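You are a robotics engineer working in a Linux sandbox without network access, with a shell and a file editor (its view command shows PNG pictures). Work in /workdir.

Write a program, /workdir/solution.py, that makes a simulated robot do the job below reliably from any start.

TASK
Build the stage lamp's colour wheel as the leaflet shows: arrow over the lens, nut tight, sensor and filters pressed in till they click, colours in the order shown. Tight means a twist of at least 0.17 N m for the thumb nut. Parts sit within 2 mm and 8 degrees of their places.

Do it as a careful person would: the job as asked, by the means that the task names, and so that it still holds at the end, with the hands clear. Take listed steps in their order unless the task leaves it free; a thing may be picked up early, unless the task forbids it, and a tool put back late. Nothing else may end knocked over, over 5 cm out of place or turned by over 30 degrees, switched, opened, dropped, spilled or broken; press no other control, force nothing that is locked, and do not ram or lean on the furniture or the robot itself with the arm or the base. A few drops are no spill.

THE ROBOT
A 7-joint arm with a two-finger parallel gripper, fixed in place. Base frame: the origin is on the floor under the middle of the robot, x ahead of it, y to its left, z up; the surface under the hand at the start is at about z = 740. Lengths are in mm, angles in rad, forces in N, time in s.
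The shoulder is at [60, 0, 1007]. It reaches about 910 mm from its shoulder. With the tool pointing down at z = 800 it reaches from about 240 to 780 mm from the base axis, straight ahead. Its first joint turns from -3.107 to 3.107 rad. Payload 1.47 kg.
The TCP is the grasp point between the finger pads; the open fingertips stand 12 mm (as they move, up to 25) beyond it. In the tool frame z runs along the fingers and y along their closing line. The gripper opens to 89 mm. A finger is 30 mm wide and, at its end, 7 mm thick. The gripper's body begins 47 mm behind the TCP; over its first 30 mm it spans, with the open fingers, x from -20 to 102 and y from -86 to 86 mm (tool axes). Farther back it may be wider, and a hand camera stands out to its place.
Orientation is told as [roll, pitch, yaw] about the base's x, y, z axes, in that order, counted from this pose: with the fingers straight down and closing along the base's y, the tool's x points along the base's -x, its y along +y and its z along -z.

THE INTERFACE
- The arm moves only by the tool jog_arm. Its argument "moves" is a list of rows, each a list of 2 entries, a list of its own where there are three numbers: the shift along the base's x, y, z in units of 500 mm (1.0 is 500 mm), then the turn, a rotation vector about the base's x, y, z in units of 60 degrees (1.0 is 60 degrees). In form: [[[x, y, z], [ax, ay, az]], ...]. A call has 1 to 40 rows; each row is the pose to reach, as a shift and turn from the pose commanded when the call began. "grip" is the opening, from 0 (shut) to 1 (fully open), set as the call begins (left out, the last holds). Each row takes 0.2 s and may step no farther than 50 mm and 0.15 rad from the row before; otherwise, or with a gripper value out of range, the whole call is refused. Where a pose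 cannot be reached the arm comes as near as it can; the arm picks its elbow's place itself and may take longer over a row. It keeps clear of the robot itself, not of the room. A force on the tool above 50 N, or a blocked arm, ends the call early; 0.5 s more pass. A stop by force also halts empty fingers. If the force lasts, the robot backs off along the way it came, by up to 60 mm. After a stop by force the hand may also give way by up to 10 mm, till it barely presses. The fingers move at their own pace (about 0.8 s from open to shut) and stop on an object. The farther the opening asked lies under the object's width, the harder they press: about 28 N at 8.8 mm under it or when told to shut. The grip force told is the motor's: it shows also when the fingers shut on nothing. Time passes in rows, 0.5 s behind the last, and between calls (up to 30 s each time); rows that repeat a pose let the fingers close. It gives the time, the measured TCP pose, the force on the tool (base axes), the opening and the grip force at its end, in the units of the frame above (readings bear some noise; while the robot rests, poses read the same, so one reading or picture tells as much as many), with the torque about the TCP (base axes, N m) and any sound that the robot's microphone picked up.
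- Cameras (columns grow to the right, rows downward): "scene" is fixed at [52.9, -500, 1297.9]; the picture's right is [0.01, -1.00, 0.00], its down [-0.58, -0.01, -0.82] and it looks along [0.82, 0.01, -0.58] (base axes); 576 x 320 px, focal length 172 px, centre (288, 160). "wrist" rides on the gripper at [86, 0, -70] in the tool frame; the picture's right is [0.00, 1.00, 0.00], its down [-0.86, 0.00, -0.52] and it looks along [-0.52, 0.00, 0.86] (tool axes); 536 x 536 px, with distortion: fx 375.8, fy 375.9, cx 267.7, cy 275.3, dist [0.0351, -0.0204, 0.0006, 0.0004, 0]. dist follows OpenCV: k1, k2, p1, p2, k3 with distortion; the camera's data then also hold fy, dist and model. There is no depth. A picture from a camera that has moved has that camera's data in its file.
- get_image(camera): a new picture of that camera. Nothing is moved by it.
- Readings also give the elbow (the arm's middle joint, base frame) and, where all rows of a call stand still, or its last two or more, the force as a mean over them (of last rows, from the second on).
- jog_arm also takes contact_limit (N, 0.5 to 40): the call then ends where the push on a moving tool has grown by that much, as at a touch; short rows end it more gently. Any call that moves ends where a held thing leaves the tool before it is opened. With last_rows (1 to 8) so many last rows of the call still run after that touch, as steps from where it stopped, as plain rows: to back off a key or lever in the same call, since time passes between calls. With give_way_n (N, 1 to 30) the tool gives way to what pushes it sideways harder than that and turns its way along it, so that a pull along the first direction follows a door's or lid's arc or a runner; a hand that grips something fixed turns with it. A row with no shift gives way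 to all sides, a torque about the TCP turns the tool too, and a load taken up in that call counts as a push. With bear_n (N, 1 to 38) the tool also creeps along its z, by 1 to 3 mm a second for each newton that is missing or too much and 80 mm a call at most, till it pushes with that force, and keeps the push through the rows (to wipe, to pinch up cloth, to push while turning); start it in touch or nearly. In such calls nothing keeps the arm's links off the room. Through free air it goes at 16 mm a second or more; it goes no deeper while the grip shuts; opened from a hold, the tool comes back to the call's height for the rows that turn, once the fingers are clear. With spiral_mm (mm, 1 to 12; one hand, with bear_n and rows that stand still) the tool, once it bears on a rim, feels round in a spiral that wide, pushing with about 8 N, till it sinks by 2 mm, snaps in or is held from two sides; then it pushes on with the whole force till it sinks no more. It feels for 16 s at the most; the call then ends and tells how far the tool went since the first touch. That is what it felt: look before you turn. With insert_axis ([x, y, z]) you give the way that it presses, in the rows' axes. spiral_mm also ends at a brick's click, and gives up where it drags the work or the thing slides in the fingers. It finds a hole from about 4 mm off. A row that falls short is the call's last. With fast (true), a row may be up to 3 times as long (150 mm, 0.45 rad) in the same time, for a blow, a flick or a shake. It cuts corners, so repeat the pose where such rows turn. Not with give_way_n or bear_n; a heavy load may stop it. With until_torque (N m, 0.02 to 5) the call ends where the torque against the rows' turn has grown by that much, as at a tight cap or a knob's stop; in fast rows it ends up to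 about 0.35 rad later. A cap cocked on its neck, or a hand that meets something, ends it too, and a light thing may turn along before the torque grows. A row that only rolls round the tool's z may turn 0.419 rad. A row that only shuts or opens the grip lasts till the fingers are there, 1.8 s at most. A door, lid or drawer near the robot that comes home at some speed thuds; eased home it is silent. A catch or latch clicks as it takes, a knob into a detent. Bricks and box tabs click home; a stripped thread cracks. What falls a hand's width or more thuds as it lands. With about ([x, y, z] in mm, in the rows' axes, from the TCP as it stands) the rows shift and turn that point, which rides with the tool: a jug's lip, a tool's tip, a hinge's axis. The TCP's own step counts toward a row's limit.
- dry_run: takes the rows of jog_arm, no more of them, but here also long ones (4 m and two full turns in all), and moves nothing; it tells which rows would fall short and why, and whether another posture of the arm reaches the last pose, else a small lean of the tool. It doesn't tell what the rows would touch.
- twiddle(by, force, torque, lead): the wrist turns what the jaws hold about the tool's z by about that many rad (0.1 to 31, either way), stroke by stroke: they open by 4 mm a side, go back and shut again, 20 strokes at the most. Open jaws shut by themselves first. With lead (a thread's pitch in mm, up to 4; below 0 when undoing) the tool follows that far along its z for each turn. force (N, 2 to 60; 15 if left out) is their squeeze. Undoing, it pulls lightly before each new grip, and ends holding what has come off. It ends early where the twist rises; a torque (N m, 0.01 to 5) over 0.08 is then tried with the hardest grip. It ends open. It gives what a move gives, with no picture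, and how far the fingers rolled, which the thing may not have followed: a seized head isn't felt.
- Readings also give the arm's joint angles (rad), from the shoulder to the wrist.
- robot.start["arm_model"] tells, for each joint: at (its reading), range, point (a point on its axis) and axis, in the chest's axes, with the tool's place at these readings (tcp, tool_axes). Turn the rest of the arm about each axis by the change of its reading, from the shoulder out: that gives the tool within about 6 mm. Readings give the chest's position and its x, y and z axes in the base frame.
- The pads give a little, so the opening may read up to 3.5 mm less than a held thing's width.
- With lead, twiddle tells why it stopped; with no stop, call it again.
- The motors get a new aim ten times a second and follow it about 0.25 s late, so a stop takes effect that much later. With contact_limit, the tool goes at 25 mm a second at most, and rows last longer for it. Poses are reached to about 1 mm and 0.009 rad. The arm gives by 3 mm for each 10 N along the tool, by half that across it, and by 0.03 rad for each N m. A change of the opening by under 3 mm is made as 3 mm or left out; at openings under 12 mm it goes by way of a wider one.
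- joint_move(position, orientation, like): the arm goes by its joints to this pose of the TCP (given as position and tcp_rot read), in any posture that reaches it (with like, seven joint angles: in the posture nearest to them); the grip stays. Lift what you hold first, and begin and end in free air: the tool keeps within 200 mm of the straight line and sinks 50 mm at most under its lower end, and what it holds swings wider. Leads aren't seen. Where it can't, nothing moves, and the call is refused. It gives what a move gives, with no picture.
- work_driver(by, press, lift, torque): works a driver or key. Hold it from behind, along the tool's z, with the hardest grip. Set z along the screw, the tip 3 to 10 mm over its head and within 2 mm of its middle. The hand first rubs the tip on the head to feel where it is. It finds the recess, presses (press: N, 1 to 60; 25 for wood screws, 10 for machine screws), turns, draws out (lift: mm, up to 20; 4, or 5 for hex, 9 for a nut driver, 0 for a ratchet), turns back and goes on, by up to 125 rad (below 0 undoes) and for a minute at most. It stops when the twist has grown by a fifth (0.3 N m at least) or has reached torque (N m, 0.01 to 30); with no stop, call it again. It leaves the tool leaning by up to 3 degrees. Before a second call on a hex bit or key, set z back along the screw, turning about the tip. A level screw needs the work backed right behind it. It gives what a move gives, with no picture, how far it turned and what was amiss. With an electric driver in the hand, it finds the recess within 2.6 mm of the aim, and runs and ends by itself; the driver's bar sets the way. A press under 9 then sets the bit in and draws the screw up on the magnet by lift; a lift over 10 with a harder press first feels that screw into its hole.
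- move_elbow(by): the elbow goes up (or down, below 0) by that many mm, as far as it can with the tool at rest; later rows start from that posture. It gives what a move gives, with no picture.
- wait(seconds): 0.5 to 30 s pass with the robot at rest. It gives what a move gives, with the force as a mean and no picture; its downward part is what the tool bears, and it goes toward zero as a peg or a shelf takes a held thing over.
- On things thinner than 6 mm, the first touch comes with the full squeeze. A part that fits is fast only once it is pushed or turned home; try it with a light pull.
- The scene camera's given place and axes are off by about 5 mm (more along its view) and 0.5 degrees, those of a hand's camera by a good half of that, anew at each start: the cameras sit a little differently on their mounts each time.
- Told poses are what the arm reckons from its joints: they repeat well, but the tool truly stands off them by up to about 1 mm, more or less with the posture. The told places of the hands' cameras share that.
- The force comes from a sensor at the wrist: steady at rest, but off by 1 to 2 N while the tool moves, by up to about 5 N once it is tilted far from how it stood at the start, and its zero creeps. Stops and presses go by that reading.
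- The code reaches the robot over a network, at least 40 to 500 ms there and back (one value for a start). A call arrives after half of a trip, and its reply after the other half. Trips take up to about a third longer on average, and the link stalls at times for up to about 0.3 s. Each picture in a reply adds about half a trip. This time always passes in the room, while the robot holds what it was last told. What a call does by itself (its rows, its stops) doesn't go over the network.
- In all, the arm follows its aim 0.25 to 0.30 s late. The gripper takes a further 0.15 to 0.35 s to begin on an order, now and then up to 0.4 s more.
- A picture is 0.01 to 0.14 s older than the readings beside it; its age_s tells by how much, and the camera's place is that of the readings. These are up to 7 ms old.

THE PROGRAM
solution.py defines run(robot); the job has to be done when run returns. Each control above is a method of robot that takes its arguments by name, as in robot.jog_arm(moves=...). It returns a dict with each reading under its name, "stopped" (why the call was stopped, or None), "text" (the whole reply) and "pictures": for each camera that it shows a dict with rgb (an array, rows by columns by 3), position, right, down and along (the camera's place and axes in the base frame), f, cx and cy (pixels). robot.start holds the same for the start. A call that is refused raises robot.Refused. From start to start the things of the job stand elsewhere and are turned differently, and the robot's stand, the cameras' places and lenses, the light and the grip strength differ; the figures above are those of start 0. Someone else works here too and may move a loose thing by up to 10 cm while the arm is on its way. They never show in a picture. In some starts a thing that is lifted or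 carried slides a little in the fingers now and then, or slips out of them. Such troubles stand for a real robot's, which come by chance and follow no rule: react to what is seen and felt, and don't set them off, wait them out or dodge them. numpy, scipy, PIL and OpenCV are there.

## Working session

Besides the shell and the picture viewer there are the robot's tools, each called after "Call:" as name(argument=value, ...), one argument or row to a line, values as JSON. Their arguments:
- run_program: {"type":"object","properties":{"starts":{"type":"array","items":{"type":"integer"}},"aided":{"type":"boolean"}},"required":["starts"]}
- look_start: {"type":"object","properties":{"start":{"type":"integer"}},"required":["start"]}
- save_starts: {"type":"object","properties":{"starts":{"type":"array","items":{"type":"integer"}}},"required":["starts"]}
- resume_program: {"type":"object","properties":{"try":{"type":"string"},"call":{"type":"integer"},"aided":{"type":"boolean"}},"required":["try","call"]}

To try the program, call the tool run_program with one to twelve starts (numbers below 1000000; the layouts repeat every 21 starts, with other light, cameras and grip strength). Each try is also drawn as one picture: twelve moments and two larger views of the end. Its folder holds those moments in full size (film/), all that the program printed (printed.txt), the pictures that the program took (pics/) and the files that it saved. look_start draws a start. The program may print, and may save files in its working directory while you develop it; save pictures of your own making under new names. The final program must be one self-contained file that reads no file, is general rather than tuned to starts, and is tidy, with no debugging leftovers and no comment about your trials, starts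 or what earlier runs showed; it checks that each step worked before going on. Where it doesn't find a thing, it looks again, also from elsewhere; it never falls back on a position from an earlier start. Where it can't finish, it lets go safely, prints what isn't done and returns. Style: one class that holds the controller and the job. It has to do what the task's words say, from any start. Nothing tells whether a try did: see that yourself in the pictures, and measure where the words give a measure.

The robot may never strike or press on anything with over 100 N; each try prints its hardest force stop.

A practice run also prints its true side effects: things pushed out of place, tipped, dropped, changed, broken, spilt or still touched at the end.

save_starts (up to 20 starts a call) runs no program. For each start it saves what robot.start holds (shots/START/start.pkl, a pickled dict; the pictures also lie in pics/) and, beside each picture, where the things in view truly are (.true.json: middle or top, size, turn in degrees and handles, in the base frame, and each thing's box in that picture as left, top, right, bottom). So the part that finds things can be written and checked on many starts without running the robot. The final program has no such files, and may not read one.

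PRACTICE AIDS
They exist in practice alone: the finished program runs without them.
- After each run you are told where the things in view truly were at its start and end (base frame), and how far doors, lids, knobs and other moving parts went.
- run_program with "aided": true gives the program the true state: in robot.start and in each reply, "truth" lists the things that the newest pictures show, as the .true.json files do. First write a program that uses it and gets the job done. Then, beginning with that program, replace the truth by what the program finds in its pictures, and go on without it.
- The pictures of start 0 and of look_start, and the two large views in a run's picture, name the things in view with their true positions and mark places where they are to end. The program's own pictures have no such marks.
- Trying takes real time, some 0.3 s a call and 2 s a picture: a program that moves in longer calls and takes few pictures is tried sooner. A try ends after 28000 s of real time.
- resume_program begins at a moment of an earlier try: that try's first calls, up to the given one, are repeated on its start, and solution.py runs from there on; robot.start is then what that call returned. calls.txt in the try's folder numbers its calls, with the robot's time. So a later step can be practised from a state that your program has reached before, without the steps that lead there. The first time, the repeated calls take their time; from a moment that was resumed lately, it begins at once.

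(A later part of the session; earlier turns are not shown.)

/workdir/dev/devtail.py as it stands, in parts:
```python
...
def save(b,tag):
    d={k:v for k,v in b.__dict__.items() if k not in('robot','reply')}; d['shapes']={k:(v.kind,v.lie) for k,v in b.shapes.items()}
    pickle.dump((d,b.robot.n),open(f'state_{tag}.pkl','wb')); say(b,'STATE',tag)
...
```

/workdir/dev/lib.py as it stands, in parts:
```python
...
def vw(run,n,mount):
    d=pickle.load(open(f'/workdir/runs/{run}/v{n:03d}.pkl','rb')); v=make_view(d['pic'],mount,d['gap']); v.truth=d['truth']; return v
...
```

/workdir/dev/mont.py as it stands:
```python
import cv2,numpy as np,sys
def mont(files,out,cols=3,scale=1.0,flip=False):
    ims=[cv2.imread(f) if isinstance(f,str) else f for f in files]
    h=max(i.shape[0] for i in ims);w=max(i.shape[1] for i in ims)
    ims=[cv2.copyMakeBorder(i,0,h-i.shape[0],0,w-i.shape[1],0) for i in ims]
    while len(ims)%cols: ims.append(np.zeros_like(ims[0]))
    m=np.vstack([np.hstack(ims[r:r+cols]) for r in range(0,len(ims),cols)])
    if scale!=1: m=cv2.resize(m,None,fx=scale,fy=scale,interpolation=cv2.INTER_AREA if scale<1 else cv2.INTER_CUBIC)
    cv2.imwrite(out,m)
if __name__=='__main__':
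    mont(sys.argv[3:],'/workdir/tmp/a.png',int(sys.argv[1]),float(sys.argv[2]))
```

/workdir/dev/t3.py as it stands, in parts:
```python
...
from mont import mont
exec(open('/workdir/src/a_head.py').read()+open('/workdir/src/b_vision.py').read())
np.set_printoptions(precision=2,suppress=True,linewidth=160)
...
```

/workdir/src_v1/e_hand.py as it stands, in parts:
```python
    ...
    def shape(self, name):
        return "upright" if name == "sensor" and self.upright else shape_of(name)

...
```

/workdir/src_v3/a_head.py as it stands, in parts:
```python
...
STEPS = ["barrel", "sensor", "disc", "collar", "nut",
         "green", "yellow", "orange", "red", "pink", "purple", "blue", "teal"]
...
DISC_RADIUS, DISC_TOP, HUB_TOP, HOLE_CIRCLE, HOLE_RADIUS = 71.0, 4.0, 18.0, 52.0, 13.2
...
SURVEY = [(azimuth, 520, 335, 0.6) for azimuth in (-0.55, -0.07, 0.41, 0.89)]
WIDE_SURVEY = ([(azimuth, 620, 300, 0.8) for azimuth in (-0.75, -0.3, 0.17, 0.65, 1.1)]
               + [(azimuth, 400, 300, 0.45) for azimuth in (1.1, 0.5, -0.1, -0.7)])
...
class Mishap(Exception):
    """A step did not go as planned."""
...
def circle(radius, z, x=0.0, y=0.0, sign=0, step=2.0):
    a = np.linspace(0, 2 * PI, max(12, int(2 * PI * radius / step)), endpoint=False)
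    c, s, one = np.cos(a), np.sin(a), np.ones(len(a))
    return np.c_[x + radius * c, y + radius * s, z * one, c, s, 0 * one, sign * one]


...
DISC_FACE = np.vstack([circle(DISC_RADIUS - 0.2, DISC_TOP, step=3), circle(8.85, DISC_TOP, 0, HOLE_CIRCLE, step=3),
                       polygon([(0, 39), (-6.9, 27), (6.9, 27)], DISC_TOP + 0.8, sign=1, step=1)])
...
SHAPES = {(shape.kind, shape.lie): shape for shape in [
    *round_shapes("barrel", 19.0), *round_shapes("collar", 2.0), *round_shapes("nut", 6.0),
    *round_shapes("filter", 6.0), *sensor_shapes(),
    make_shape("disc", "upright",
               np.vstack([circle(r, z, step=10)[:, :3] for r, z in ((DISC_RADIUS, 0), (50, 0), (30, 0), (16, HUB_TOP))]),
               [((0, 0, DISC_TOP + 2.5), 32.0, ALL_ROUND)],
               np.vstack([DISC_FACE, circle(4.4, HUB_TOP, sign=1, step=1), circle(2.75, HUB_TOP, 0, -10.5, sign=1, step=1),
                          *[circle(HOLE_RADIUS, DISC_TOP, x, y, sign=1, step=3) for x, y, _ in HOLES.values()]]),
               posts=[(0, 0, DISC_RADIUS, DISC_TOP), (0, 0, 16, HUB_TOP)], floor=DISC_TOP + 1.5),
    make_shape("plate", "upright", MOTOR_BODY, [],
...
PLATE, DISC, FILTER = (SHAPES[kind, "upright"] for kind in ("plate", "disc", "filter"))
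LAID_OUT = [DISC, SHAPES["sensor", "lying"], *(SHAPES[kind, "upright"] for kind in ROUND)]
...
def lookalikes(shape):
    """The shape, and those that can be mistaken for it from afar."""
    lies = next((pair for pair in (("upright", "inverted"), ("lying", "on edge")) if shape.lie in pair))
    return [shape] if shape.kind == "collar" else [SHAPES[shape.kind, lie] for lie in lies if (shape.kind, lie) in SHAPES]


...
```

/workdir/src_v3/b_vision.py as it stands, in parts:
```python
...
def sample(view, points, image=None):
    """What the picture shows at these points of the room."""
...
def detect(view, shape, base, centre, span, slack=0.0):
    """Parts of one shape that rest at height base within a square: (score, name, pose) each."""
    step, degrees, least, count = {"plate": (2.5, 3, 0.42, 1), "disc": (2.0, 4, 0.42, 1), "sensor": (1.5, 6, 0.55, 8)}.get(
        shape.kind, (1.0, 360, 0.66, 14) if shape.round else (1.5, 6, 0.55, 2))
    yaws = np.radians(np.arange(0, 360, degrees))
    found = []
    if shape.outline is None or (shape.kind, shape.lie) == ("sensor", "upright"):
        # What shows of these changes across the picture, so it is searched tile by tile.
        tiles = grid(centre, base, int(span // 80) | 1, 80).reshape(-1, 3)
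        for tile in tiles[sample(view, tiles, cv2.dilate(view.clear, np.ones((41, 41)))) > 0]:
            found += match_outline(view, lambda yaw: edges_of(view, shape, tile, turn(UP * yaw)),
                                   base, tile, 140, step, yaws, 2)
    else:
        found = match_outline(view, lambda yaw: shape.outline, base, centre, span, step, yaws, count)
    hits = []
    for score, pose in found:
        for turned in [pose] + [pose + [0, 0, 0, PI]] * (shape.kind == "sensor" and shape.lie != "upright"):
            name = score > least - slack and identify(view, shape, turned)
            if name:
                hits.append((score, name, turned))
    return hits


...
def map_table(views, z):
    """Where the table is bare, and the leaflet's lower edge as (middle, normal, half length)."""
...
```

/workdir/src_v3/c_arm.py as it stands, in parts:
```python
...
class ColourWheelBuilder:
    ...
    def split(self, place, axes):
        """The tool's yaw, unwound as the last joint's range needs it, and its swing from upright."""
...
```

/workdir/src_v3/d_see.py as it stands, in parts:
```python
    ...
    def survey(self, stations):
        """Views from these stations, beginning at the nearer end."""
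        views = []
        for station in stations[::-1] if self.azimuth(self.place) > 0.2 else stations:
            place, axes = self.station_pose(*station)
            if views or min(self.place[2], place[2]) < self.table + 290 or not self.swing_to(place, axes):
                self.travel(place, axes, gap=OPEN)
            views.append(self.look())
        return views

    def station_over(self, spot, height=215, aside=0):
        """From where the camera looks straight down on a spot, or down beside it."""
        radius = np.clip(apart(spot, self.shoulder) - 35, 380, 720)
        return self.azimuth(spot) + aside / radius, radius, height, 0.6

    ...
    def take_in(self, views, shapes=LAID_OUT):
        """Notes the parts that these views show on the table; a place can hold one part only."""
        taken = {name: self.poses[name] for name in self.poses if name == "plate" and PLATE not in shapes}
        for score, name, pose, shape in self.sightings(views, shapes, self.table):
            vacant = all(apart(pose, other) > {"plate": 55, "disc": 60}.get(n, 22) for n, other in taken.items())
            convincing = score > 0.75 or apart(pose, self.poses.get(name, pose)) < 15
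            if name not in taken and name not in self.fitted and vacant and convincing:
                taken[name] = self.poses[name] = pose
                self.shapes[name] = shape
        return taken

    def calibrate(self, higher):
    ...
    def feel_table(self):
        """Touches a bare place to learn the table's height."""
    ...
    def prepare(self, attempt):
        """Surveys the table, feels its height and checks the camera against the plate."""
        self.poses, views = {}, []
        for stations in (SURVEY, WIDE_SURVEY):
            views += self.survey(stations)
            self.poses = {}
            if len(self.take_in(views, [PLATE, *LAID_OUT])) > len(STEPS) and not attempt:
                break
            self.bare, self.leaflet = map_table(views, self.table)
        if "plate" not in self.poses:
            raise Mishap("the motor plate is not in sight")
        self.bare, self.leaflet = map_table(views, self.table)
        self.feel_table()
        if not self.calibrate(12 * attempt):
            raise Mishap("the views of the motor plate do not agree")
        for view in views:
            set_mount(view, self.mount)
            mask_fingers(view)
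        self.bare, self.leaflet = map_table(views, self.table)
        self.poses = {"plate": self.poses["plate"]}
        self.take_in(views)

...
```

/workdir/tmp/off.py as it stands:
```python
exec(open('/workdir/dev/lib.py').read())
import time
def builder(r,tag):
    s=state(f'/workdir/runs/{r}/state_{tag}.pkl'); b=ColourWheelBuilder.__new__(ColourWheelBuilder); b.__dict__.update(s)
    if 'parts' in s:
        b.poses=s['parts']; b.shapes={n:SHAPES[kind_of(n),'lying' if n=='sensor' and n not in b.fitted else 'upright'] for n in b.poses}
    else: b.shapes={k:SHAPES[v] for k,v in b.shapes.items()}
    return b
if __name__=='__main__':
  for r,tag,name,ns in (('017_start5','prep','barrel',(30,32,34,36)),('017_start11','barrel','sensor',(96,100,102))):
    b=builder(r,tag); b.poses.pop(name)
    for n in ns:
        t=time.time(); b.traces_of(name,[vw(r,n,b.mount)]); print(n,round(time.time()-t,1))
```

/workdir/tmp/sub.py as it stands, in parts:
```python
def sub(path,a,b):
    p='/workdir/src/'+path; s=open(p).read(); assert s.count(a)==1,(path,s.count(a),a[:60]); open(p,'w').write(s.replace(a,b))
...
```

View /workdir/tmp/a.png

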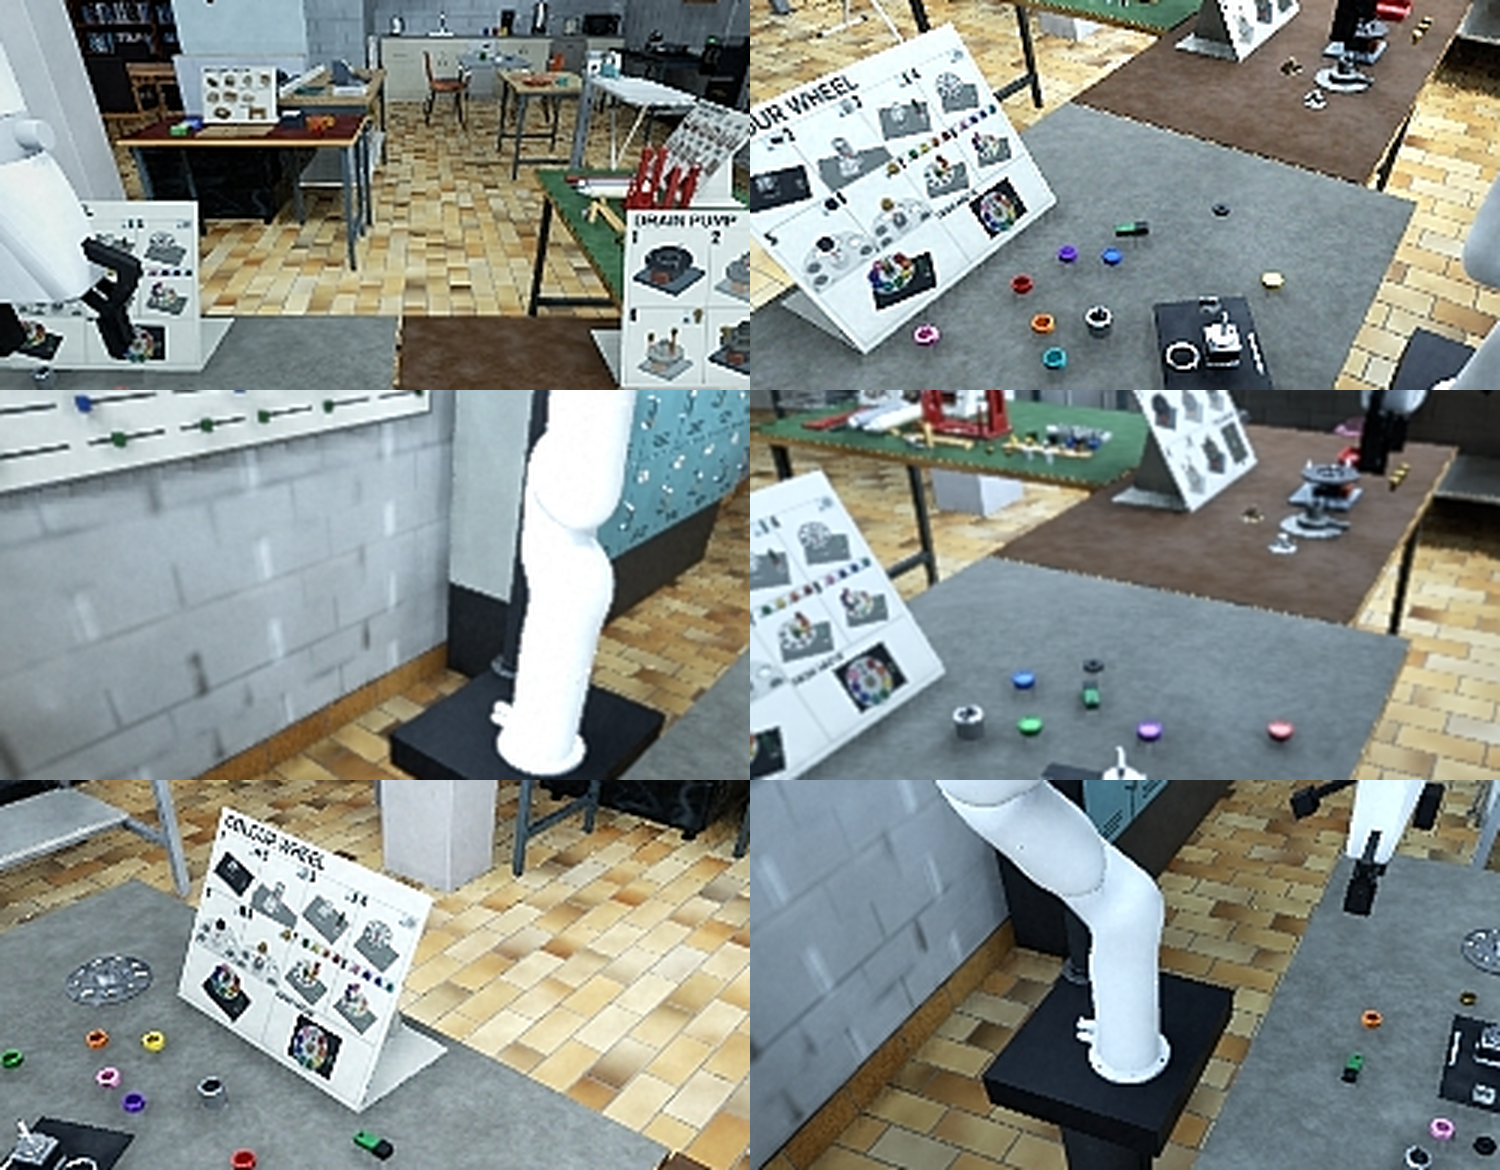

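```bash
cd /workdir && cat dev/lib.py | head -30; cat > tmp/leaf.py <<'E'
exec(open('/workdir/tmp/off.py').read().split("if __name__")[0])
import glob,os
from PIL import Image
tiles=[]
seen=set()
for d in sorted(glob.glob('/workdir/runs/0*'),reverse=True):
    r=os.path.basename(d); lay=int(r.split('start')[1])%21
    if lay in seen or not os.path.exists(d+'/state_prep.pkl'): continue
    try: b=builder(r,'prep')
    except Exception as e: continue
    if b.leaflet is None: continue
    m,nrm,half=b.leaflet; side=np.array([nrm[1],-nrm[0]])
    u,v=np.meshgrid(np.arange(-230,230,1.0),np.arange(300,0,-1.0))
    P=np.dstack([m[0]+u*side[0]+(4+v*np.sin(0.5))*nrm[0], m[1]+u*side[1]+(4+v*np.sin(0.5))*nrm[1], b.table+v*np.cos(0.5)])
    img=np.zeros(P.shape,np.float32); best=np.zeros(u.shape)
    for f in sorted(glob.glob(d+'/v*.pkl'))[:45]:
        try: w=vw(r,int(f[-7:-4]),b.mount)
        except Exception: continue
        c=sample(w,P,w.clear)*(((P-w.place)@w.axes)[...,2]>50)
        q=c*np.abs((P-w.place)@np.r_[nrm*np.cos(.5),-np.sin(.5)])/np.linalg.norm(P-w.place,axis=2)**2*(1+c.mean()*3)
        s=sample(w,P,w.rgb); k=q>best; img[k]=s[k]; best[k]=q[k]
    if (best>0).mean()>0.45: tiles.append((lay,img.astype(np.uint8))); seen.add(lay)
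    if len(tiles)==12: break
print([t[0] for t in tiles])
W=Image.new('RGB',(460*4,300*3))
for k,(l,i) in enumerate(tiles): W.paste(Image.fromarray(i),((k%4)*460,(k//4)*300))
W.save('/workdir/tmp/a.png')
E
timeout 500 python3 tmp/leaf.py
```

```text
import sys,pickle,glob,os,re
os.environ['OMP_NUM_THREADS']='1'
sys.path.insert(0,'/workdir/dev')
exec("".join(open(f).read() for f in sorted(glob.glob("/workdir/src/*.py"))))
ColourWheelBuilder.debug=lambda self,*a: print(*a)
from mont import mont
np.set_printoptions(precision=2,suppress=True,linewidth=200)
def state(path): return pickle.load(open(path,'rb'))[0]
def vw(run,n,mount):
    d=pickle.load(open(f'/workdir/runs/{run}/v{n:03d}.pkl','rb')); v=make_view(d['pic'],mount,d['gap']); v.truth=d['truth']; return v
def crop(view,pts,half=None,size=500,gamma=0.7):
    px=project(view,pts); c=(px.min(0)+px.max(0))/2; half=half or np.ptp(px,axis=0).max()/2+12; k=size/(2*half)
    M=np.array([[k,0,-(c[0]-half)*k],[0,k,-(c[1]-half)*k]])
    im=cv2.warpAffine((255*(view.rgb[...,::-1]/255)**gamma).astype(np.uint8),M,(size,size),flags=cv2.INTER_CUBIC)
    for p in px@M[:,:2].T+M[:,2]: cv2.circle(im,(int(round(p[0]*8)),int(round(p[1]*8))),8,(0,0,255),-1,cv2.LINE_AA,3)
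    return im
def show(ims,cols=3,scale=1): mont(ims,'/workdir/tmp/a.png',cols,scale)
[13, 10, 7, 12, 9, 6, 3, 2, 0, 16, 15, 14]
```

View /workdir/tmp/a.png

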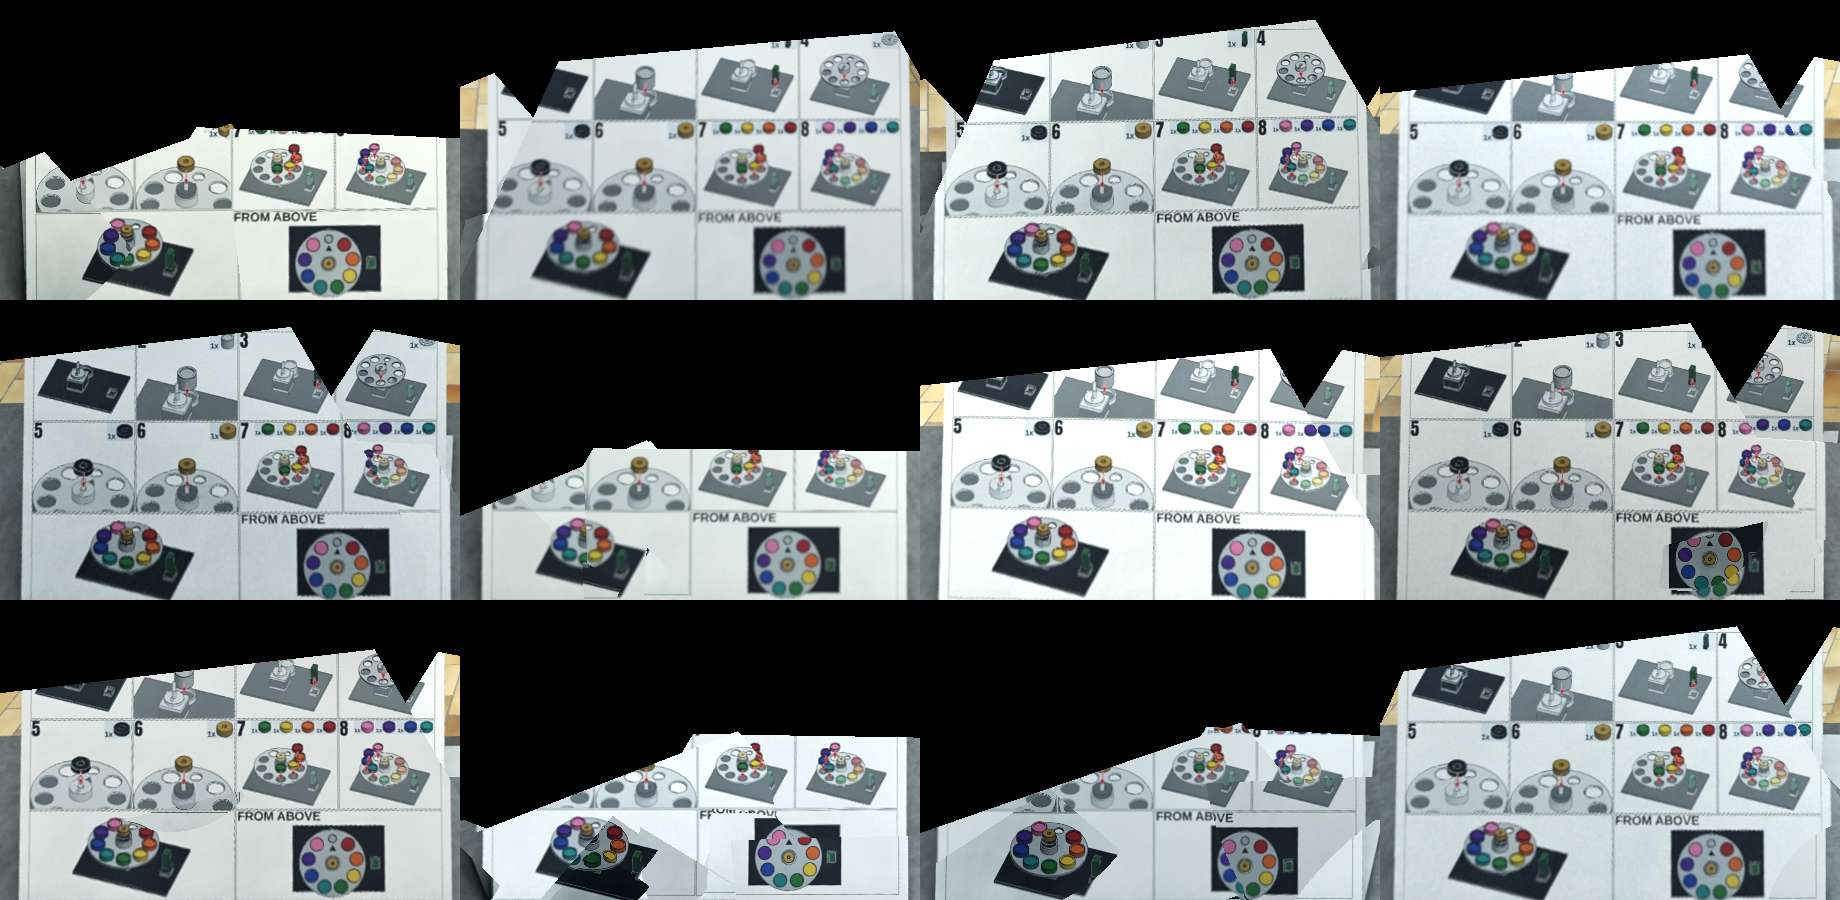

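```bash
cd /workdir && python3 - <<'E'
exec(open('/workdir/tmp/sub.py').read())
sub('a_head.py','''               np.vstack([circle(r, z, step=10)[:, :3] for r, z in ((DISC_RADIUS, 0), (50, 0), (30, 0), (16, HUB_TOP))]),
''','''               np.vstack([circle(radius, z, step=10)[:, :3]
                          for radius, z in ((DISC_RADIUS, 0), (50, 0), (30, 0), (16, HUB_TOP))]),
''')
sub('a_head.py','''               np.vstack([DISC_FACE, circle(4.4, HUB_TOP, sign=1, step=1), circle(2.75, HUB_TOP, 0, -10.5, sign=1, step=1),
''','''               np.vstack([DISC_FACE, circle(4.4, HUB_TOP, sign=1, step=1),
                          circle(2.75, HUB_TOP, 0, -10.5, sign=1, step=1),
''')
sub('a_head.py','''    lies = next((pair for pair in (("upright", "inverted"), ("lying", "on edge")) if shape.lie in pair))
    return [shape] if shape.kind == "collar" else [SHAPES[shape.kind, lie] for lie in lies if (shape.kind, lie) in SHAPES]
''','''    if shape.kind == "collar":
        return [shape]
    lies = next(pair for pair in (("upright", "inverted"), ("lying", "on edge")) if shape.lie in pair)
    return [SHAPES[shape.kind, lie] for lie in lies if (shape.kind, lie) in SHAPES]
''')
sub('b_vision.py','''    step, degrees, least, count = {"plate": (2.5, 3, 0.42, 1), "disc": (2.0, 4, 0.42, 1), "sensor": (1.5, 6, 0.55, 8)}.get(
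        shape.kind, (1.0, 360, 0.66, 14) if shape.round else (1.5, 6, 0.55, 2))
''','''    settings = dict(plate=(2.5, 3, 0.42, 1), disc=(2.0, 4, 0.42, 1), sensor=(1.5, 6, 0.55, 8))
    step, degrees, least, count = settings.get(shape.kind, (1.0, 360, 0.66, 14) if shape.round else (1.5, 6, 0.55, 2))
''')
sub('d_see.py','''        self.poses, views = {}, []
        for stations in (SURVEY, WIDE_SURVEY):
            views += self.survey(stations)
            self.poses = {}
            if len(self.take_in(views, [PLATE, *LAID_OUT])) > len(STEPS) and not attempt:
                break
            self.bare, self.leaflet = map_table(views, self.table)
        if "plate" not in self.poses:
            raise Mishap("the motor plate is not in sight")
        self.bare, self.leaflet = map_table(views, self.table)
        self.feel_table()
''','''        views = []
        for stations in (SURVEY, WIDE_SURVEY):
            views += self.survey(stations)
            self.bare, self.leaflet = map_table(views, self.table)
            self.poses = {}
            self.take_in(views, [PLATE, *LAID_OUT])
            if len(self.poses) > len(STEPS) and not attempt:
                break
        if "plate" not in self.poses:
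            raise Mishap("the motor plate is not in sight")
        self.feel_table()
''')
sub('d_see.py','''                self.shapes[name] = shape
        return taken
''','''                self.shapes[name] = shape
''')
E
grep -n "take_in" src/*.py; ./mk.sh && awk 'length>120' solution.py | wc -l; ./mk.sh dev/full.py
```

```text
src/d_see.py:37:    def take_in(self, views, shapes=LAID_OUT):
src/d_see.py:115:            self.take_in(views, [PLATE, *LAID_OUT])
src/d_see.py:128:        self.take_in(views)
src/d_see.py:138:        self.take_in(views)
0
```

Call:
run_program(
  starts=[34,6,42,43,44,45,46,47,49,50,51,52],
  aided=true,
)

```text
start 34: the program ran to its end; ended at 1636 s after 617 calls; force stops 0; side effects: none; picture: runs/034_start34/film.png
truly, at the start (base frame, mm): motor plate middle [480.0, 192.0, 786.0], turned -1.0 degrees; wheel disc middle [743.0, 506.0, 749.0], turned -98.0 degrees; clamp collar middle [688.0, 7.0, 744.0], turned 88.0 degrees; wheel sensor middle [628.0, -17.0, 747.0], turned 151.0 degrees; red filter middle [625.0, -73.0, 747.0], turned 173.0 degrees; orange filter middle [463.0, 509.0, 747.0], turned 24.0 degrees; yellow filter middle [701.0, -242.0, 747.0], turned -66.0 degrees; green filter middle [629.0, 345.0, 747.0], turned -86.0 degrees; teal filter middle [577.0, 478.0, 747.0], turned -84.0 degrees; blue filter middle [668.0, 80.0, 747.0], turned 16.0 degrees; purple filter middle [623.0, -195.0, 747.0], turned 127.0 degrees; pink filter middle [458.0, 44.0, 747.0], turned -79.0 degrees
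truly, at the end (base frame, mm): motor plate middle [480.0, 192.0, 786.0], turned -1.0 degrees; wheel disc middle [534.0, 404.0, 749.0], turned -89.0 degrees; clamp collar middle [688.0, 7.0, 744.0], turned 88.0 degrees; wheel sensor middle [628.0, -17.0, 747.0], turned 151.0 degrees; thumb nut middle [320.0, 306.0, 747.0], turned 43.0 degrees; red filter middle [625.0, -73.0, 747.0], turned 173.0 degrees; orange filter middle [463.0, 509.0, 747.0], turned 24.0 degrees; yellow filter middle [701.0, -242.0, 747.0], turned -66.0 degrees; green filter middle [629.0, 345.0, 747.0], turned -86.0 degrees; teal filter middle [577.0, 478.0, 747.0], turned -84.0 degrees; blue filter middle [668.0, 80.0, 747.0], turned 16.0 degrees; purple filter middle [623.0, -195.0, 747.0], turned 127.0 degrees; pink filter middle [458.0, 44.0, 747.0], turned -79.0 degrees; leaflet middle [862.0, 120.0, 873.0], turned -90.0 degrees
Trouble: the fingers missed the barrel.
Trouble: the barrel cannot be reached.
Trouble: the fingers missed the barrel.
Trouble: the barrel cannot be reached.
Trouble: the barrel cannot be reached.
Trouble: the barrel slipped out of the fingers.
Trouble: the barrel is not where it was.
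Trouble: the barrel is not where it was.
Trouble: the barrel is not where it was.
Not done: barrel, sensor, disc, collar, nut, green, yellow, orange, red, pink, purple, blue, teal

start 6: the program ran to its end; ended at 832 s after 480 calls; force stops 0; side effects: none; picture: runs/034_start6/film.png
truly, at the start (base frame, mm): motor plate middle [583.0, 173.0, 786.0], turned 84.0 degrees; lens barrel middle [564.0, -62.0, 755.0], turned -73.0 degrees; wheel disc middle [585.0, 394.0, 749.0], turned -172.0 degrees; clamp collar middle [632.0, -7.0, 744.0], turned 85.0 degrees; wheel sensor middle [373.0, 33.0, 747.0], turned 162.0 degrees; thumb nut middle [398.0, 284.0, 747.0], turned 120.0 degrees; red filter middle [717.0, -95.0, 747.0], turned 73.0 degrees; orange filter middle [417.0, 177.0, 747.0], turned 144.0 degrees; yellow filter middle [701.0, 206.0, 747.0], turned 166.0 degrees; green filter middle [439.0, 388.0, 747.0], turned -53.0 degrees; teal filter middle [597.0, 590.0, 747.0], turned 97.0 degrees; blue filter middle [339.0, 122.0, 747.0], turned 72.0 degrees; purple filter middle [732.0, 56.0, 747.0], turned -99.0 degrees; pink filter middle [381.0, 453.0, 747.0], turned 165.0 degrees
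truly, at the end (base frame, mm): motor plate middle [581.0, 171.0, 786.0], turned 84.0 degrees; lens barrel middle [539.0, 162.0, 764.0], turned -69.0 degrees; wheel disc middle [590.0, 157.0, 804.0], turned 83.0 degrees; clamp collar middle [591.0, 157.0, 817.0], turned 101.0 degrees; wheel sensor middle [600.0, 248.0, 776.0], turned 83.0 degrees; thumb nut middle [590.0, 156.0, 829.0], turned 73.0 degrees; red filter middle [555.0, 195.0, 802.0], turned 151.0 degrees; orange filter middle [587.0, 209.0, 802.0], turned 116.0 degrees; yellow filter middle [622.0, 198.0, 802.0], turned 110.0 degrees; green filter middle [641.0, 169.0, 802.0], turned 0.0 degrees; teal filter middle [637.0, 133.0, 802.0], turned 110.0 degrees; blue filter middle [611.0, 109.0, 802.0], turned 75.0 degrees; purple filter middle [575.0, 107.0, 802.0], turned -158.0 degrees; pink filter middle [547.0, 128.0, 802.0], turned 55.0 degrees; leaflet middle [884.0, 70.0, 873.0], turned -94.0 degrees
Trouble: the sensor slipped out of the fingers.
The colour wheel is built.

start 42: the program ran to its end; ended at 683 s after 346 calls; force stops 0; side effects: none; picture: runs/034_start42/film.png
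truly, at the start (base frame, mm): motor plate middle [600.0, 182.0, 786.0], turned -179.0 degrees; lens barrel middle [772.0, 163.0, 755.0], turned 72.0 degrees; wheel disc middle [740.0, 519.0, 749.0], turned -4.0 degrees; clamp collar middle [650.0, 48.0, 744.0], turned 165.0 degrees; wheel sensor middle [473.0, 42.0, 747.0], turned 113.0 degrees; thumb nut middle [528.0, 543.0, 747.0], turned -38.0 degrees; red filter middle [732.0, 13.0, 747.0], turned 169.0 degrees; orange filter middle [612.0, 321.0, 747.0], turned -62.0 degrees; yellow filter middle [629.0, -212.0, 747.0], turned -154.0 degrees; green filter middle [481.0, 323.0, 747.0], turned -147.0 degrees; teal filter middle [750.0, 270.0, 747.0], turned -68.0 degrees; blue filter middle [530.0, 21.0, 747.0], turned 33.0 degrees; purple filter middle [561.0, -56.0, 747.0], turned -173.0 degrees; pink filter middle [568.0, 424.0, 747.0], turned 7.0 degrees
truly, at the end (base frame, mm): motor plate middle [600.0, 182.0, 786.0], turned -179.0 degrees; lens barrel middle [615.0, 141.0, 764.0], turned 153.0 degrees; wheel disc middle [807.0, 499.0, 749.0], turned -4.0 degrees; clamp collar middle [650.0, 48.0, 744.0], turned 165.0 degrees; wheel sensor middle [521.0, 191.0, 776.0], turned -179.0 degrees; thumb nut middle [528.0, 543.0, 747.0], turned -38.0 degrees; red filter middle [732.0, 13.0, 747.0], turned 169.0 degrees; orange filter middle [612.0, 321.0, 747.0], turned -62.0 degrees; yellow filter middle [629.0, -212.0, 747.0], turned -154.0 degrees; green filter middle [481.0, 323.0, 747.0], turned -147.0 degrees; teal filter middle [750.0, 270.0, 747.0], turned -68.0 degrees; blue filter middle [530.0, 21.0, 747.0], turned 33.0 degrees; purple filter middle [561.0, -56.0, 747.0], turned -173.0 degrees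; pink filter middle [568.0, 424.0, 747.0], turned 7.0 degrees
Trouble: the fingers missed the disc.
Trouble: the disc cannot be reached.
Trouble: the disc cannot be reached.
Trouble: the disc cannot be reached.
Trouble: the disc cannot be reached.
Trouble: the disc cannot be reached.
Trouble: the disc cannot be reached.
Trouble: the disc cannot be reached.
Trouble: the disc cannot be reached.
Not done: disc, collar, nut, green, yellow, orange, red, pink, purple, blue, teal

start 43: the program ran to its end; ended at 809 s after 441 calls; force stops 0; side effects: none; picture: runs/034_start43/film.png
truly, at the start (base frame, mm): motor plate middle [632.0, 5.0, 786.0], turned -80.0 degrees; lens barrel middle [708.0, 181.0, 755.0], turned 93.0 degrees; wheel disc middle [824.0, 368.0, 749.0], turned 114.0 degrees; clamp collar middle [465.0, 12.0, 744.0], turned -25.0 degrees; wheel sensor middle [783.0, -224.0, 747.0], turned -64.0 degrees; thumb nut middle [617.0, 246.0, 747.0], turned -71.0 degrees; red filter middle [521.0, -288.0, 747.0], turned -128.0 degrees; orange filter middle [493.0, 183.0, 747.0], turned -159.0 degrees; yellow filter middle [767.0, -48.0, 747.0], turned -117.0 degrees; green filter middle [635.0, 326.0, 747.0], turned 20.0 degrees; teal filter middle [550.0, 437.0, 747.0], turned -55.0 degrees; blue filter middle [644.0, -214.0, 747.0], turned 38.0 degrees; purple filter middle [486.0, 76.0, 747.0], turned -177.0 degrees; pink filter middle [411.0, 218.0, 747.0], turned -174.0 degrees
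truly, at the end (base frame, mm): motor plate middle [632.0, 5.0, 786.0], turned -80.0 degrees; lens barrel middle [672.0, 26.0, 764.0], turned 83.0 degrees; wheel disc middle [621.0, 17.0, 804.0], turned -81.0 degrees; clamp collar middle [621.0, 17.0, 817.0], turned -23.0 degrees; wheel sensor middle [636.0, -74.0, 776.0], turned -80.0 degrees; thumb nut middle [620.0, 17.0, 829.0], turned -106.0 degrees; red filter middle [666.0, -10.0, 802.0], turned -39.0 degrees; orange filter middle [638.0, -32.0, 802.0], turned -159.0 degrees; yellow filter middle [603.0, -32.0, 802.0], turned -97.0 degrees; green filter middle [576.0, -9.0, 802.0], turned -71.0 degrees; teal filter middle [570.0, 26.0, 802.0], turned -16.0 degrees; blue filter middle [588.0, 57.0, 802.0], turned 98.0 degrees; purple filter middle [621.0, 69.0, 802.0], turned 172.0 degrees; pink filter middle [655.0, 56.0, 802.0], turned 113.0 degrees; leaflet middle [909.0, 10.0, 873.0], turned -90.0 degrees
The colour wheel is built.

start 44: the program ran to its end; ended at 865 s after 410 calls; force stops 0; side effects: none; picture: runs/034_start44/film.png
truly, at the start (base frame, mm): motor plate middle [583.0, 84.0, 786.0], turned -96.0 degrees; lens barrel middle [407.0, 80.0, 755.0], turned 65.0 degrees; wheel disc middle [680.0, 340.0, 749.0], turned -90.0 degrees; clamp collar middle [564.0, -275.0, 744.0], turned -106.0 degrees; wheel sensor middle [679.0, -94.0, 747.0], turned 92.0 degrees; thumb nut middle [521.0, 460.0, 747.0], turned 98.0 degrees; red filter middle [690.0, -219.0, 747.0], turned 84.0 degrees; orange filter middle [520.0, 379.0, 747.0], turned -58.0 degrees; yellow filter middle [526.0, -148.0, 747.0], turned -27.0 degrees; green filter middle [507.0, 322.0,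 747.0], turned -10.0 degrees; teal filter middle [467.0, 495.0, 747.0], turned -96.0 degrees; blue filter middle [700.0, -17.0, 747.0], turned 162.0 degrees; purple filter middle [722.0, 186.0, 747.0], turned -158.0 degrees; pink filter middle [510.0, 238.0, 747.0], turned -6.0 degrees
truly, at the end (base frame, mm): motor plate middle [583.0, 84.0, 786.0], turned -96.0 degrees; lens barrel middle [627.0, 94.0, 764.0], turned 49.0 degrees; wheel disc middle [575.0, 99.0, 804.0], turned -96.0 degrees; clamp collar middle [575.0, 99.0, 817.0], turned -65.0 degrees; wheel sensor middle [565.0, 7.0, 776.0], turned -96.0 degrees; thumb nut middle [575.0, 99.0, 829.0], turned 42.0 degrees; red filter middle [611.0, 62.0, 802.0], turned 148.0 degrees; orange filter middle [579.0, 47.0, 802.0], turned -94.0 degrees; yellow filter middle [544.0, 57.0, 802.0], turned -43.0 degrees; green filter middle [525.0, 87.0, 802.0], turned -125.0 degrees; teal filter middle [528.0, 122.0, 802.0], turned -81.0 degrees; blue filter middle [554.0, 147.0, 802.0], turned -162.0 degrees; purple filter middle [589.0, 149.0, 802.0], turned 136.0 degrees; pink filter middle [618.0, 128.0, 802.0], turned -92.0 degrees; leaflet middle [863.0, 72.0, 873.0], turned -90.0 degrees
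The colour wheel is built.

start 45: the program ran to its end; ended at 894 s after 510 calls; force stops 0; side effects: none; picture: runs/034_start45/film.png
truly, at the start (base frame, mm): motor plate middle [399.0, 64.0, 786.0], turned -53.0 degrees; lens barrel middle [555.0, 104.0, 755.0], turned -10.0 degrees; wheel disc middle [590.0, 525.0, 749.0], turned -84.0 degrees; clamp collar middle [531.0, -242.0, 744.0], turned 68.0 degrees; wheel sensor middle [637.0, -110.0, 747.0], turned 37.0 degrees; thumb nut middle [552.0, 339.0, 747.0], turned 79.0 degrees; red filter middle [709.0, 92.0, 747.0], turned 109.0 degrees; orange filter middle [629.0, 141.0, 747.0], turned -108.0 degrees; yellow filter middle [379.0, -108.0, 747.0], turned -65.0 degrees; green filter middle [543.0, 275.0, 747.0], turned 169.0 degrees; teal filter middle [575.0, 185.0, 747.0], turned 68.0 degrees; blue filter middle [626.0, -31.0, 747.0], turned 150.0 degrees; purple filter middle [692.0, -1.0, 747.0], turned -147.0 degrees; pink filter middle [757.0, 241.0, 747.0], turned -83.0 degrees
truly, at the end (base frame, mm): motor plate middle [398.0, 63.0, 786.0], turned -53.0 degrees; lens barrel middle [424.0, 99.0, 764.0], turned 29.0 degrees; wheel disc middle [382.0, 69.0, 804.0], turned -54.0 degrees; clamp collar middle [382.0, 69.0, 817.0], turned 110.0 degrees; wheel sensor middle [437.0, -5.0, 776.0], turned 127.0 degrees; thumb nut middle [382.0, 68.0, 829.0], turned 45.0 degrees; red filter middle [434.0, 65.0, 802.0], turned -176.0 degrees; orange filter middle [420.0, 33.0, 802.0], turned -73.0 degrees; yellow filter middle [388.0, 17.0, 802.0], turned -39.0 degrees; green filter middle [353.0, 25.0, 802.0], turned 105.0 degrees; teal filter middle [332.0, 54.0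, 802.0], turned -26.0 degrees; blue filter middle [334.0, 89.0, 802.0], turned -143.0 degrees; purple filter middle [359.0, 115.0, 802.0], turned -120.0 degrees; pink filter middle [394.0, 119.0, 802.0], turned -118.0 degrees
Trouble: the barrel slipped out of the fingers.
Trouble: the fingers missed the barrel.
Trouble: the sensor sits askew in the fingers.
The colour wheel is built.

start 46: the program ran to its end; ended at 853 s after 443 calls; force stops 0; side effects: none; picture: runs/034_start46/film.png
truly, at the start (base frame, mm): motor plate middle [463.0, 188.0, 786.0], turned 64.0 degrees; lens barrel middle [565.0, 5.0, 755.0], turned -9.0 degrees; wheel disc middle [727.0, 466.0, 749.0], turned -45.0 degrees; clamp collar middle [623.0, 131.0, 744.0], turned 63.0 degrees; wheel sensor middle [559.0, -94.0, 747.0], turned 4.0 degrees; thumb nut middle [481.0, 392.0, 747.0], turned -103.0 degrees; red filter middle [777.0, -193.0, 747.0], turned -16.0 degrees; orange filter middle [658.0, 186.0, 747.0], turned -143.0 degrees; yellow filter middle [392.0, -44.0, 747.0], turned -48.0 degrees; green filter middle [434.0, 421.0, 747.0], turned 88.0 degrees; teal filter middle [738.0, 212.0, 747.0], turned 11.0 degrees; blue filter middle [760.0, -137.0, 747.0], turned 91.0 degrees
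truly, at the end (base frame, mm): motor plate middle [464.0, 188.0, 786.0], turned 64.0 degrees; lens barrel middle [420.0, 194.0, 764.0], turned -35.0 degrees; wheel disc middle [467.0, 172.0, 804.0], turned 64.0 degrees; clamp collar middle [467.0, 173.0, 817.0], turned 76.0 degrees; wheel sensor middle [507.0, 254.0, 776.0], turned 64.0 degrees; thumb nut middle [467.0, 171.0, 829.0], turned -134.0 degrees; red filter middle [445.0, 219.0, 802.0], turned 33.0 degrees; orange filter middle [481.0, 222.0, 802.0], turned -179.0 degrees; yellow filter middle [510.0, 201.0, 802.0], turned -94.0 degrees; green filter middle [518.0, 167.0, 802.0], turned 123.0 degrees; teal filter middle [503.0, 135.0, 802.0], turned 16.0 degrees; blue filter middle [470.0, 120.0, 802.0], turned 106.0 degrees; purple filter middle [436.0, 130.0, 802.0], turned 173.0 degrees; pink filter middle [416.0, 159.0, 802.0], turned 15.0 degrees
The colour wheel is built.

start 47: the program ran to its end; ended at 778 s after 436 calls; force stops 0; side effects: none; picture: runs/034_start47/film.png
truly, at the start (base frame, mm): motor plate middle [418.0, 182.0, 786.0], turned -95.0 degrees; lens barrel middle [663.0, 79.0, 755.0], turned 105.0 degrees; wheel disc middle [631.0, 581.0, 749.0], turned -97.0 degrees; clamp collar middle [778.0, -26.0, 744.0], turned -22.0 degrees; wheel sensor middle [611.0, 257.0, 747.0], turned -148.0 degrees; thumb nut middle [519.0, 474.0, 747.0], turned 138.0 degrees; red filter middle [563.0, -9.0, 747.0], turned 117.0 degrees; orange filter middle [404.0, 623.0, 747.0], turned 161.0 degrees; yellow filter middle [594.0, 131.0, 747.0], turned 172.0 degrees; green filter middle [452.0, 516.0, 747.0], turned -162.0 degrees; teal filter middle [537.0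, 406.0, 747.0], turned -130.0 degrees; blue filter middle [574.0, 66.0, 747.0], turned -174.0 degrees; purple filter middle [685.0, 228.0, 747.0], turned 177.0 degrees; pink filter middle [627.0, 354.0, 747.0], turned -66.0 degrees
truly, at the end (base frame, mm): motor plate middle [418.0, 181.0, 786.0], turned -95.0 degrees; lens barrel middle [460.0, 192.0, 764.0], turned 90.0 degrees; wheel disc middle [409.0, 195.0, 804.0], turned -95.0 degrees; clamp collar middle [409.0, 195.0, 817.0], turned 9.0 degrees; wheel sensor middle [401.0, 104.0, 776.0], turned -95.0 degrees; thumb nut middle [409.0, 196.0, 829.0], turned 102.0 degrees; red filter middle [446.0, 158.0, 802.0], turned 162.0 degrees; orange filter middle [413.0, 143.0, 802.0], turned 107.0 degrees; yellow filter middle [379.0, 153.0, 802.0], turned 126.0 degrees; green filter middle [359.0, 182.0, 802.0], turned -107.0 degrees; teal filter middle [362.0, 217.0, 802.0], turned -104.0 degrees; blue filter middle [387.0, 242.0, 802.0], turned -159.0 degrees; purple filter middle [423.0, 245.0, 802.0], turned 143.0 degrees; pink filter middle [452.0, 225.0, 802.0], turned -153.0 degrees
Trouble: the fingers missed the barrel.
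The colour wheel is built.

start 49: the program ran to its end; ended at 993 s after 523 calls; force stops 0; side effects: none; picture: runs/034_start49/film.png
truly, at the start (base frame, mm): motor plate middle [545.0, 187.0, 786.0], turned -90.0 degrees; lens barrel middle [427.0, 5.0, 755.0], turned -74.0 degrees; wheel disc middle [765.0, 478.0, 749.0], turned 168.0 degrees; clamp collar middle [580.0, 12.0, 744.0], turned 151.0 degrees; wheel sensor middle [682.0, -85.0, 747.0], turned -41.0 degrees; thumb nut middle [697.0, 183.0, 747.0], turned -8.0 degrees; red filter middle [429.0, 234.0, 747.0], turned 62.0 degrees; orange filter middle [603.0, 417.0, 747.0], turned -178.0 degrees; yellow filter middle [456.0, 322.0, 747.0], turned 49.0 degrees; green filter middle [540.0, 510.0, 747.0], turned 128.0 degrees; teal filter middle [283.0, 388.0, 747.0], turned -112.0 degrees; blue filter middle [426.0, 129.0, 747.0], turned 151.0 degrees; purple filter middle [509.0, -6.0, 747.0], turned 103.0 degrees; pink filter middle [671.0, 259.0, 747.0], turned 158.0 degrees
truly, at the end (base frame, mm): motor plate middle [544.0, 186.0, 786.0], turned -90.0 degrees; lens barrel middle [586.0, 200.0, 764.0], turned -74.0 degrees; wheel disc middle [534.0, 199.0, 804.0], turned -90.0 degrees; clamp collar middle [534.0, 199.0, 817.0], turned 173.0 degrees; wheel sensor middle [534.0, 107.0, 776.0], turned -90.0 degrees; thumb nut middle [533.0, 199.0, 829.0], turned -11.0 degrees; red filter middle [574.0, 165.0, 802.0], turned 101.0 degrees; orange filter middle [543.0, 148.0, 802.0], turned 151.0 degrees; yellow filter middle [508.0, 154.0, 802.0], turned -20.0 degrees; green filter middle [485.0, 182.0, 802.0], turned -173.0 degrees; teal filter middle [485.0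, 217.0, 802.0], turned -102.0 degrees; blue filter middle [508.0, 244.0, 802.0], turned 163.0 degrees; purple filter middle [543.0, 250.0, 802.0], turned 94.0 degrees; pink filter middle [574.0, 232.0, 802.0], turned 87.0 degrees; leaflet middle [859.0, 160.0, 873.0], turned -90.0 degrees
Trouble: the disc is not seen in its place.
Trouble: the motor plate is not where it was.
Trouble: the fingers missed the nut.
The colour wheel is built.

start 50: the program ran to its end; ended at 765 s after 438 calls; force stops 0; side effects: none; picture: runs/034_start50/film.png
truly, at the start (base frame, mm): motor plate middle [516.0, 280.0, 786.0], turned -167.0 degrees; lens barrel middle [556.0, -48.0, 755.0], turned -117.0 degrees; wheel disc middle [727.0, 420.0, 749.0], turned -92.0 degrees; clamp collar middle [687.0, 73.0, 744.0], turned 104.0 degrees; wheel sensor middle [419.0, 47.0, 747.0], turned 90.0 degrees; thumb nut middle [453.0, 130.0, 747.0], turned 114.0 degrees; red filter middle [632.0, 145.0, 747.0], turned 144.0 degrees; orange filter middle [396.0, 511.0, 747.0], turned 57.0 degrees; yellow filter middle [568.0, 38.0, 747.0], turned -144.0 degrees; green filter middle [624.0, 539.0, 747.0], turned 33.0 degrees; teal filter middle [712.0, 222.0, 747.0], turned -149.0 degrees; blue filter middle [706.0, 153.0, 747.0], turned 88.0 degrees; purple filter middle [605.0, -248.0, 747.0], turned 106.0 degrees; pink filter middle [604.0, 425.0, 747.0], turned 40.0 degrees
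truly, at the end (base frame, mm): motor plate middle [516.0, 280.0, 786.0], turned -167.0 degrees; lens barrel middle [538.0, 242.0, 764.0], turned -3.0 degrees; wheel disc middle [527.0, 294.0, 804.0], turned -167.0 degrees; clamp collar middle [527.0, 294.0, 817.0], turned 130.0 degrees; wheel sensor middle [438.0, 273.0, 776.0], turned -168.0 degrees; thumb nut middle [527.0, 293.0, 829.0], turned 113.0 degrees; red filter middle [504.0, 247.0, 802.0], turned 107.0 degrees; orange filter middle [479.0, 274.0, 802.0], turned 110.0 degrees; yellow filter middle [478.0, 309.0, 802.0], turned -72.0 degrees; green filter middle [499.0, 337.0, 802.0], turned 25.0 degrees; teal filter middle [534.0, 345.0, 802.0], turned -175.0 degrees; blue filter middle [566.0, 329.0, 802.0], turned 30.0 degrees; purple filter middle [579.0, 296.0, 802.0], turned -140.0 degrees; pink filter middle [569.0, 262.0, 802.0], turned 53.0 degrees; leaflet middle [909.0, 160.0, 873.0], turned -90.0 degrees
The colour wheel is built.

start 51: the program ran to its end; ended at 947 s after 511 calls; force stops 0; side effects: none; picture: runs/034_start51/film.png
truly, at the start (base frame, mm): motor plate middle [413.0, 7.0, 786.0], turned 87.0 degrees; lens barrel middle [744.0, -260.0, 755.0], turned -148.0 degrees; wheel disc middle [693.0, 418.0, 749.0], turned 81.0 degrees; clamp collar middle [601.0, -18.0, 744.0], turned -5.0 degrees; wheel sensor middle [570.0, -177.0, 747.0], turned 95.0 degrees; thumb nut middle [597.0, 42.0, 747.0], turned 89.0 degrees; red filter middle [564.0, -71.0, 747.0], turned 16.0 degrees; orange filter middle [607.0, 173.0, 747.0], turned -26.0 degrees; yellow filter middle [644.0, 79.0, 747.0], turned -167.0 degrees; green filter middle [490.0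, 321.0, 747.0], turned 105.0 degrees; teal filter middle [712.0, 186.0, 747.0], turned 29.0 degrees; blue filter middle [532.0, 73.0, 747.0], turned -68.0 degrees; purple filter middle [707.0, 101.0, 747.0], turned 68.0 degrees; pink filter middle [565.0, 384.0, 747.0], turned -74.0 degrees
truly, at the end (base frame, mm): motor plate middle [413.0, 7.0, 786.0], turned 87.0 degrees; lens barrel middle [371.0, -4.0, 764.0], turned -133.0 degrees; wheel disc middle [423.0, -6.0, 804.0], turned 87.0 degrees; clamp collar middle [423.0, -6.0, 817.0], turned -6.0 degrees; wheel sensor middle [427.0, 85.0, 776.0], turned 88.0 degrees; thumb nut middle [422.0, -7.0, 829.0], turned 80.0 degrees; red filter middle [384.0, 29.0, 802.0], turned 73.0 degrees; orange filter middle [416.0, 46.0, 802.0], turned -38.0 degrees; yellow filter middle [451.0, 38.0, 802.0], turned 151.0 degrees; green filter middle [472.0, 10.0, 802.0], turned -7.0 degrees; teal filter middle [471.0, -26.0, 802.0], turned 77.0 degrees; blue filter middle [447.0, -52.0, 802.0], turned -50.0 degrees; purple filter middle [411.0, -57.0, 802.0], turned 45.0 degrees; pink filter middle [381.0, -38.0, 802.0], turned -167.0 degrees; leaflet middle [871.0, 42.0, 873.0], turned -91.0 degrees
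Trouble: the hand did not get where it was sent.
Trouble: the hand did not get where it was sent.
The colour wheel is built.

start 52: the program ran to its end; ended at 888 s after 494 calls; force stops 0; side effects: none; picture: runs/034_start52/film.png
truly, at the start (base frame, mm): motor plate middle [537.0, 198.0, 786.0], turned 162.0 degrees; lens barrel middle [563.0, 20.0, 755.0], turned -103.0 degrees; wheel disc middle [473.0, 498.0, 749.0], turned 89.0 degrees; clamp collar middle [650.0, 28.0, 744.0], turned 4.0 degrees; wheel sensor middle [587.0, -96.0, 747.0], turned -32.0 degrees; thumb nut middle [593.0, 504.0, 747.0], turned 108.0 degrees; orange filter middle [408.0, 380.0, 747.0], turned -80.0 degrees; yellow filter middle [515.0, -183.0, 747.0], turned 65.0 degrees; teal filter middle [543.0, 363.0, 747.0], turned -73.0 degrees; purple filter middle [634.0, -269.0, 747.0], turned 18.0 degrees; pink filter middle [714.0, 202.0, 747.0], turned 14.0 degrees
truly, at the end (base frame, mm): motor plate middle [537.0, 198.0, 786.0], turned 162.0 degrees; lens barrel middle [537.0, 154.0, 764.0], turned -32.0 degrees; wheel disc middle [553.0, 203.0, 804.0], turned 162.0 degrees; clamp collar middle [553.0, 203.0, 817.0], turned 27.0 degrees; wheel sensor middle [466.0, 232.0, 776.0], turned 162.0 degrees; thumb nut middle [553.0, 203.0, 829.0], turned 76.0 degrees; red filter middle [509.0, 176.0, 802.0], turned -132.0 degrees; orange filter middle [502.0, 210.0, 802.0], turned -49.0 degrees; yellow filter middle [518.0, 242.0, 802.0], turned 127.0 degrees; green filter middle [551.0, 255.0, 802.0], turned 22.0 degrees; teal filter middle [585.0, 244.0, 802.0], turned -150.0 degrees; blue filter middle [604.0, 214.0, 802.0], turned 157.0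 degrees; purple filter middle [599.0, 179.0, 802.0], turned 107.0 degrees; pink filter middle [573.0, 155.0, 802.0], turned 6.0 degrees; leaflet middle [871.0, 182.0, 873.0], turned -88.0 degrees
Trouble: the purple is not felt in its place.
The colour wheel is built.
```

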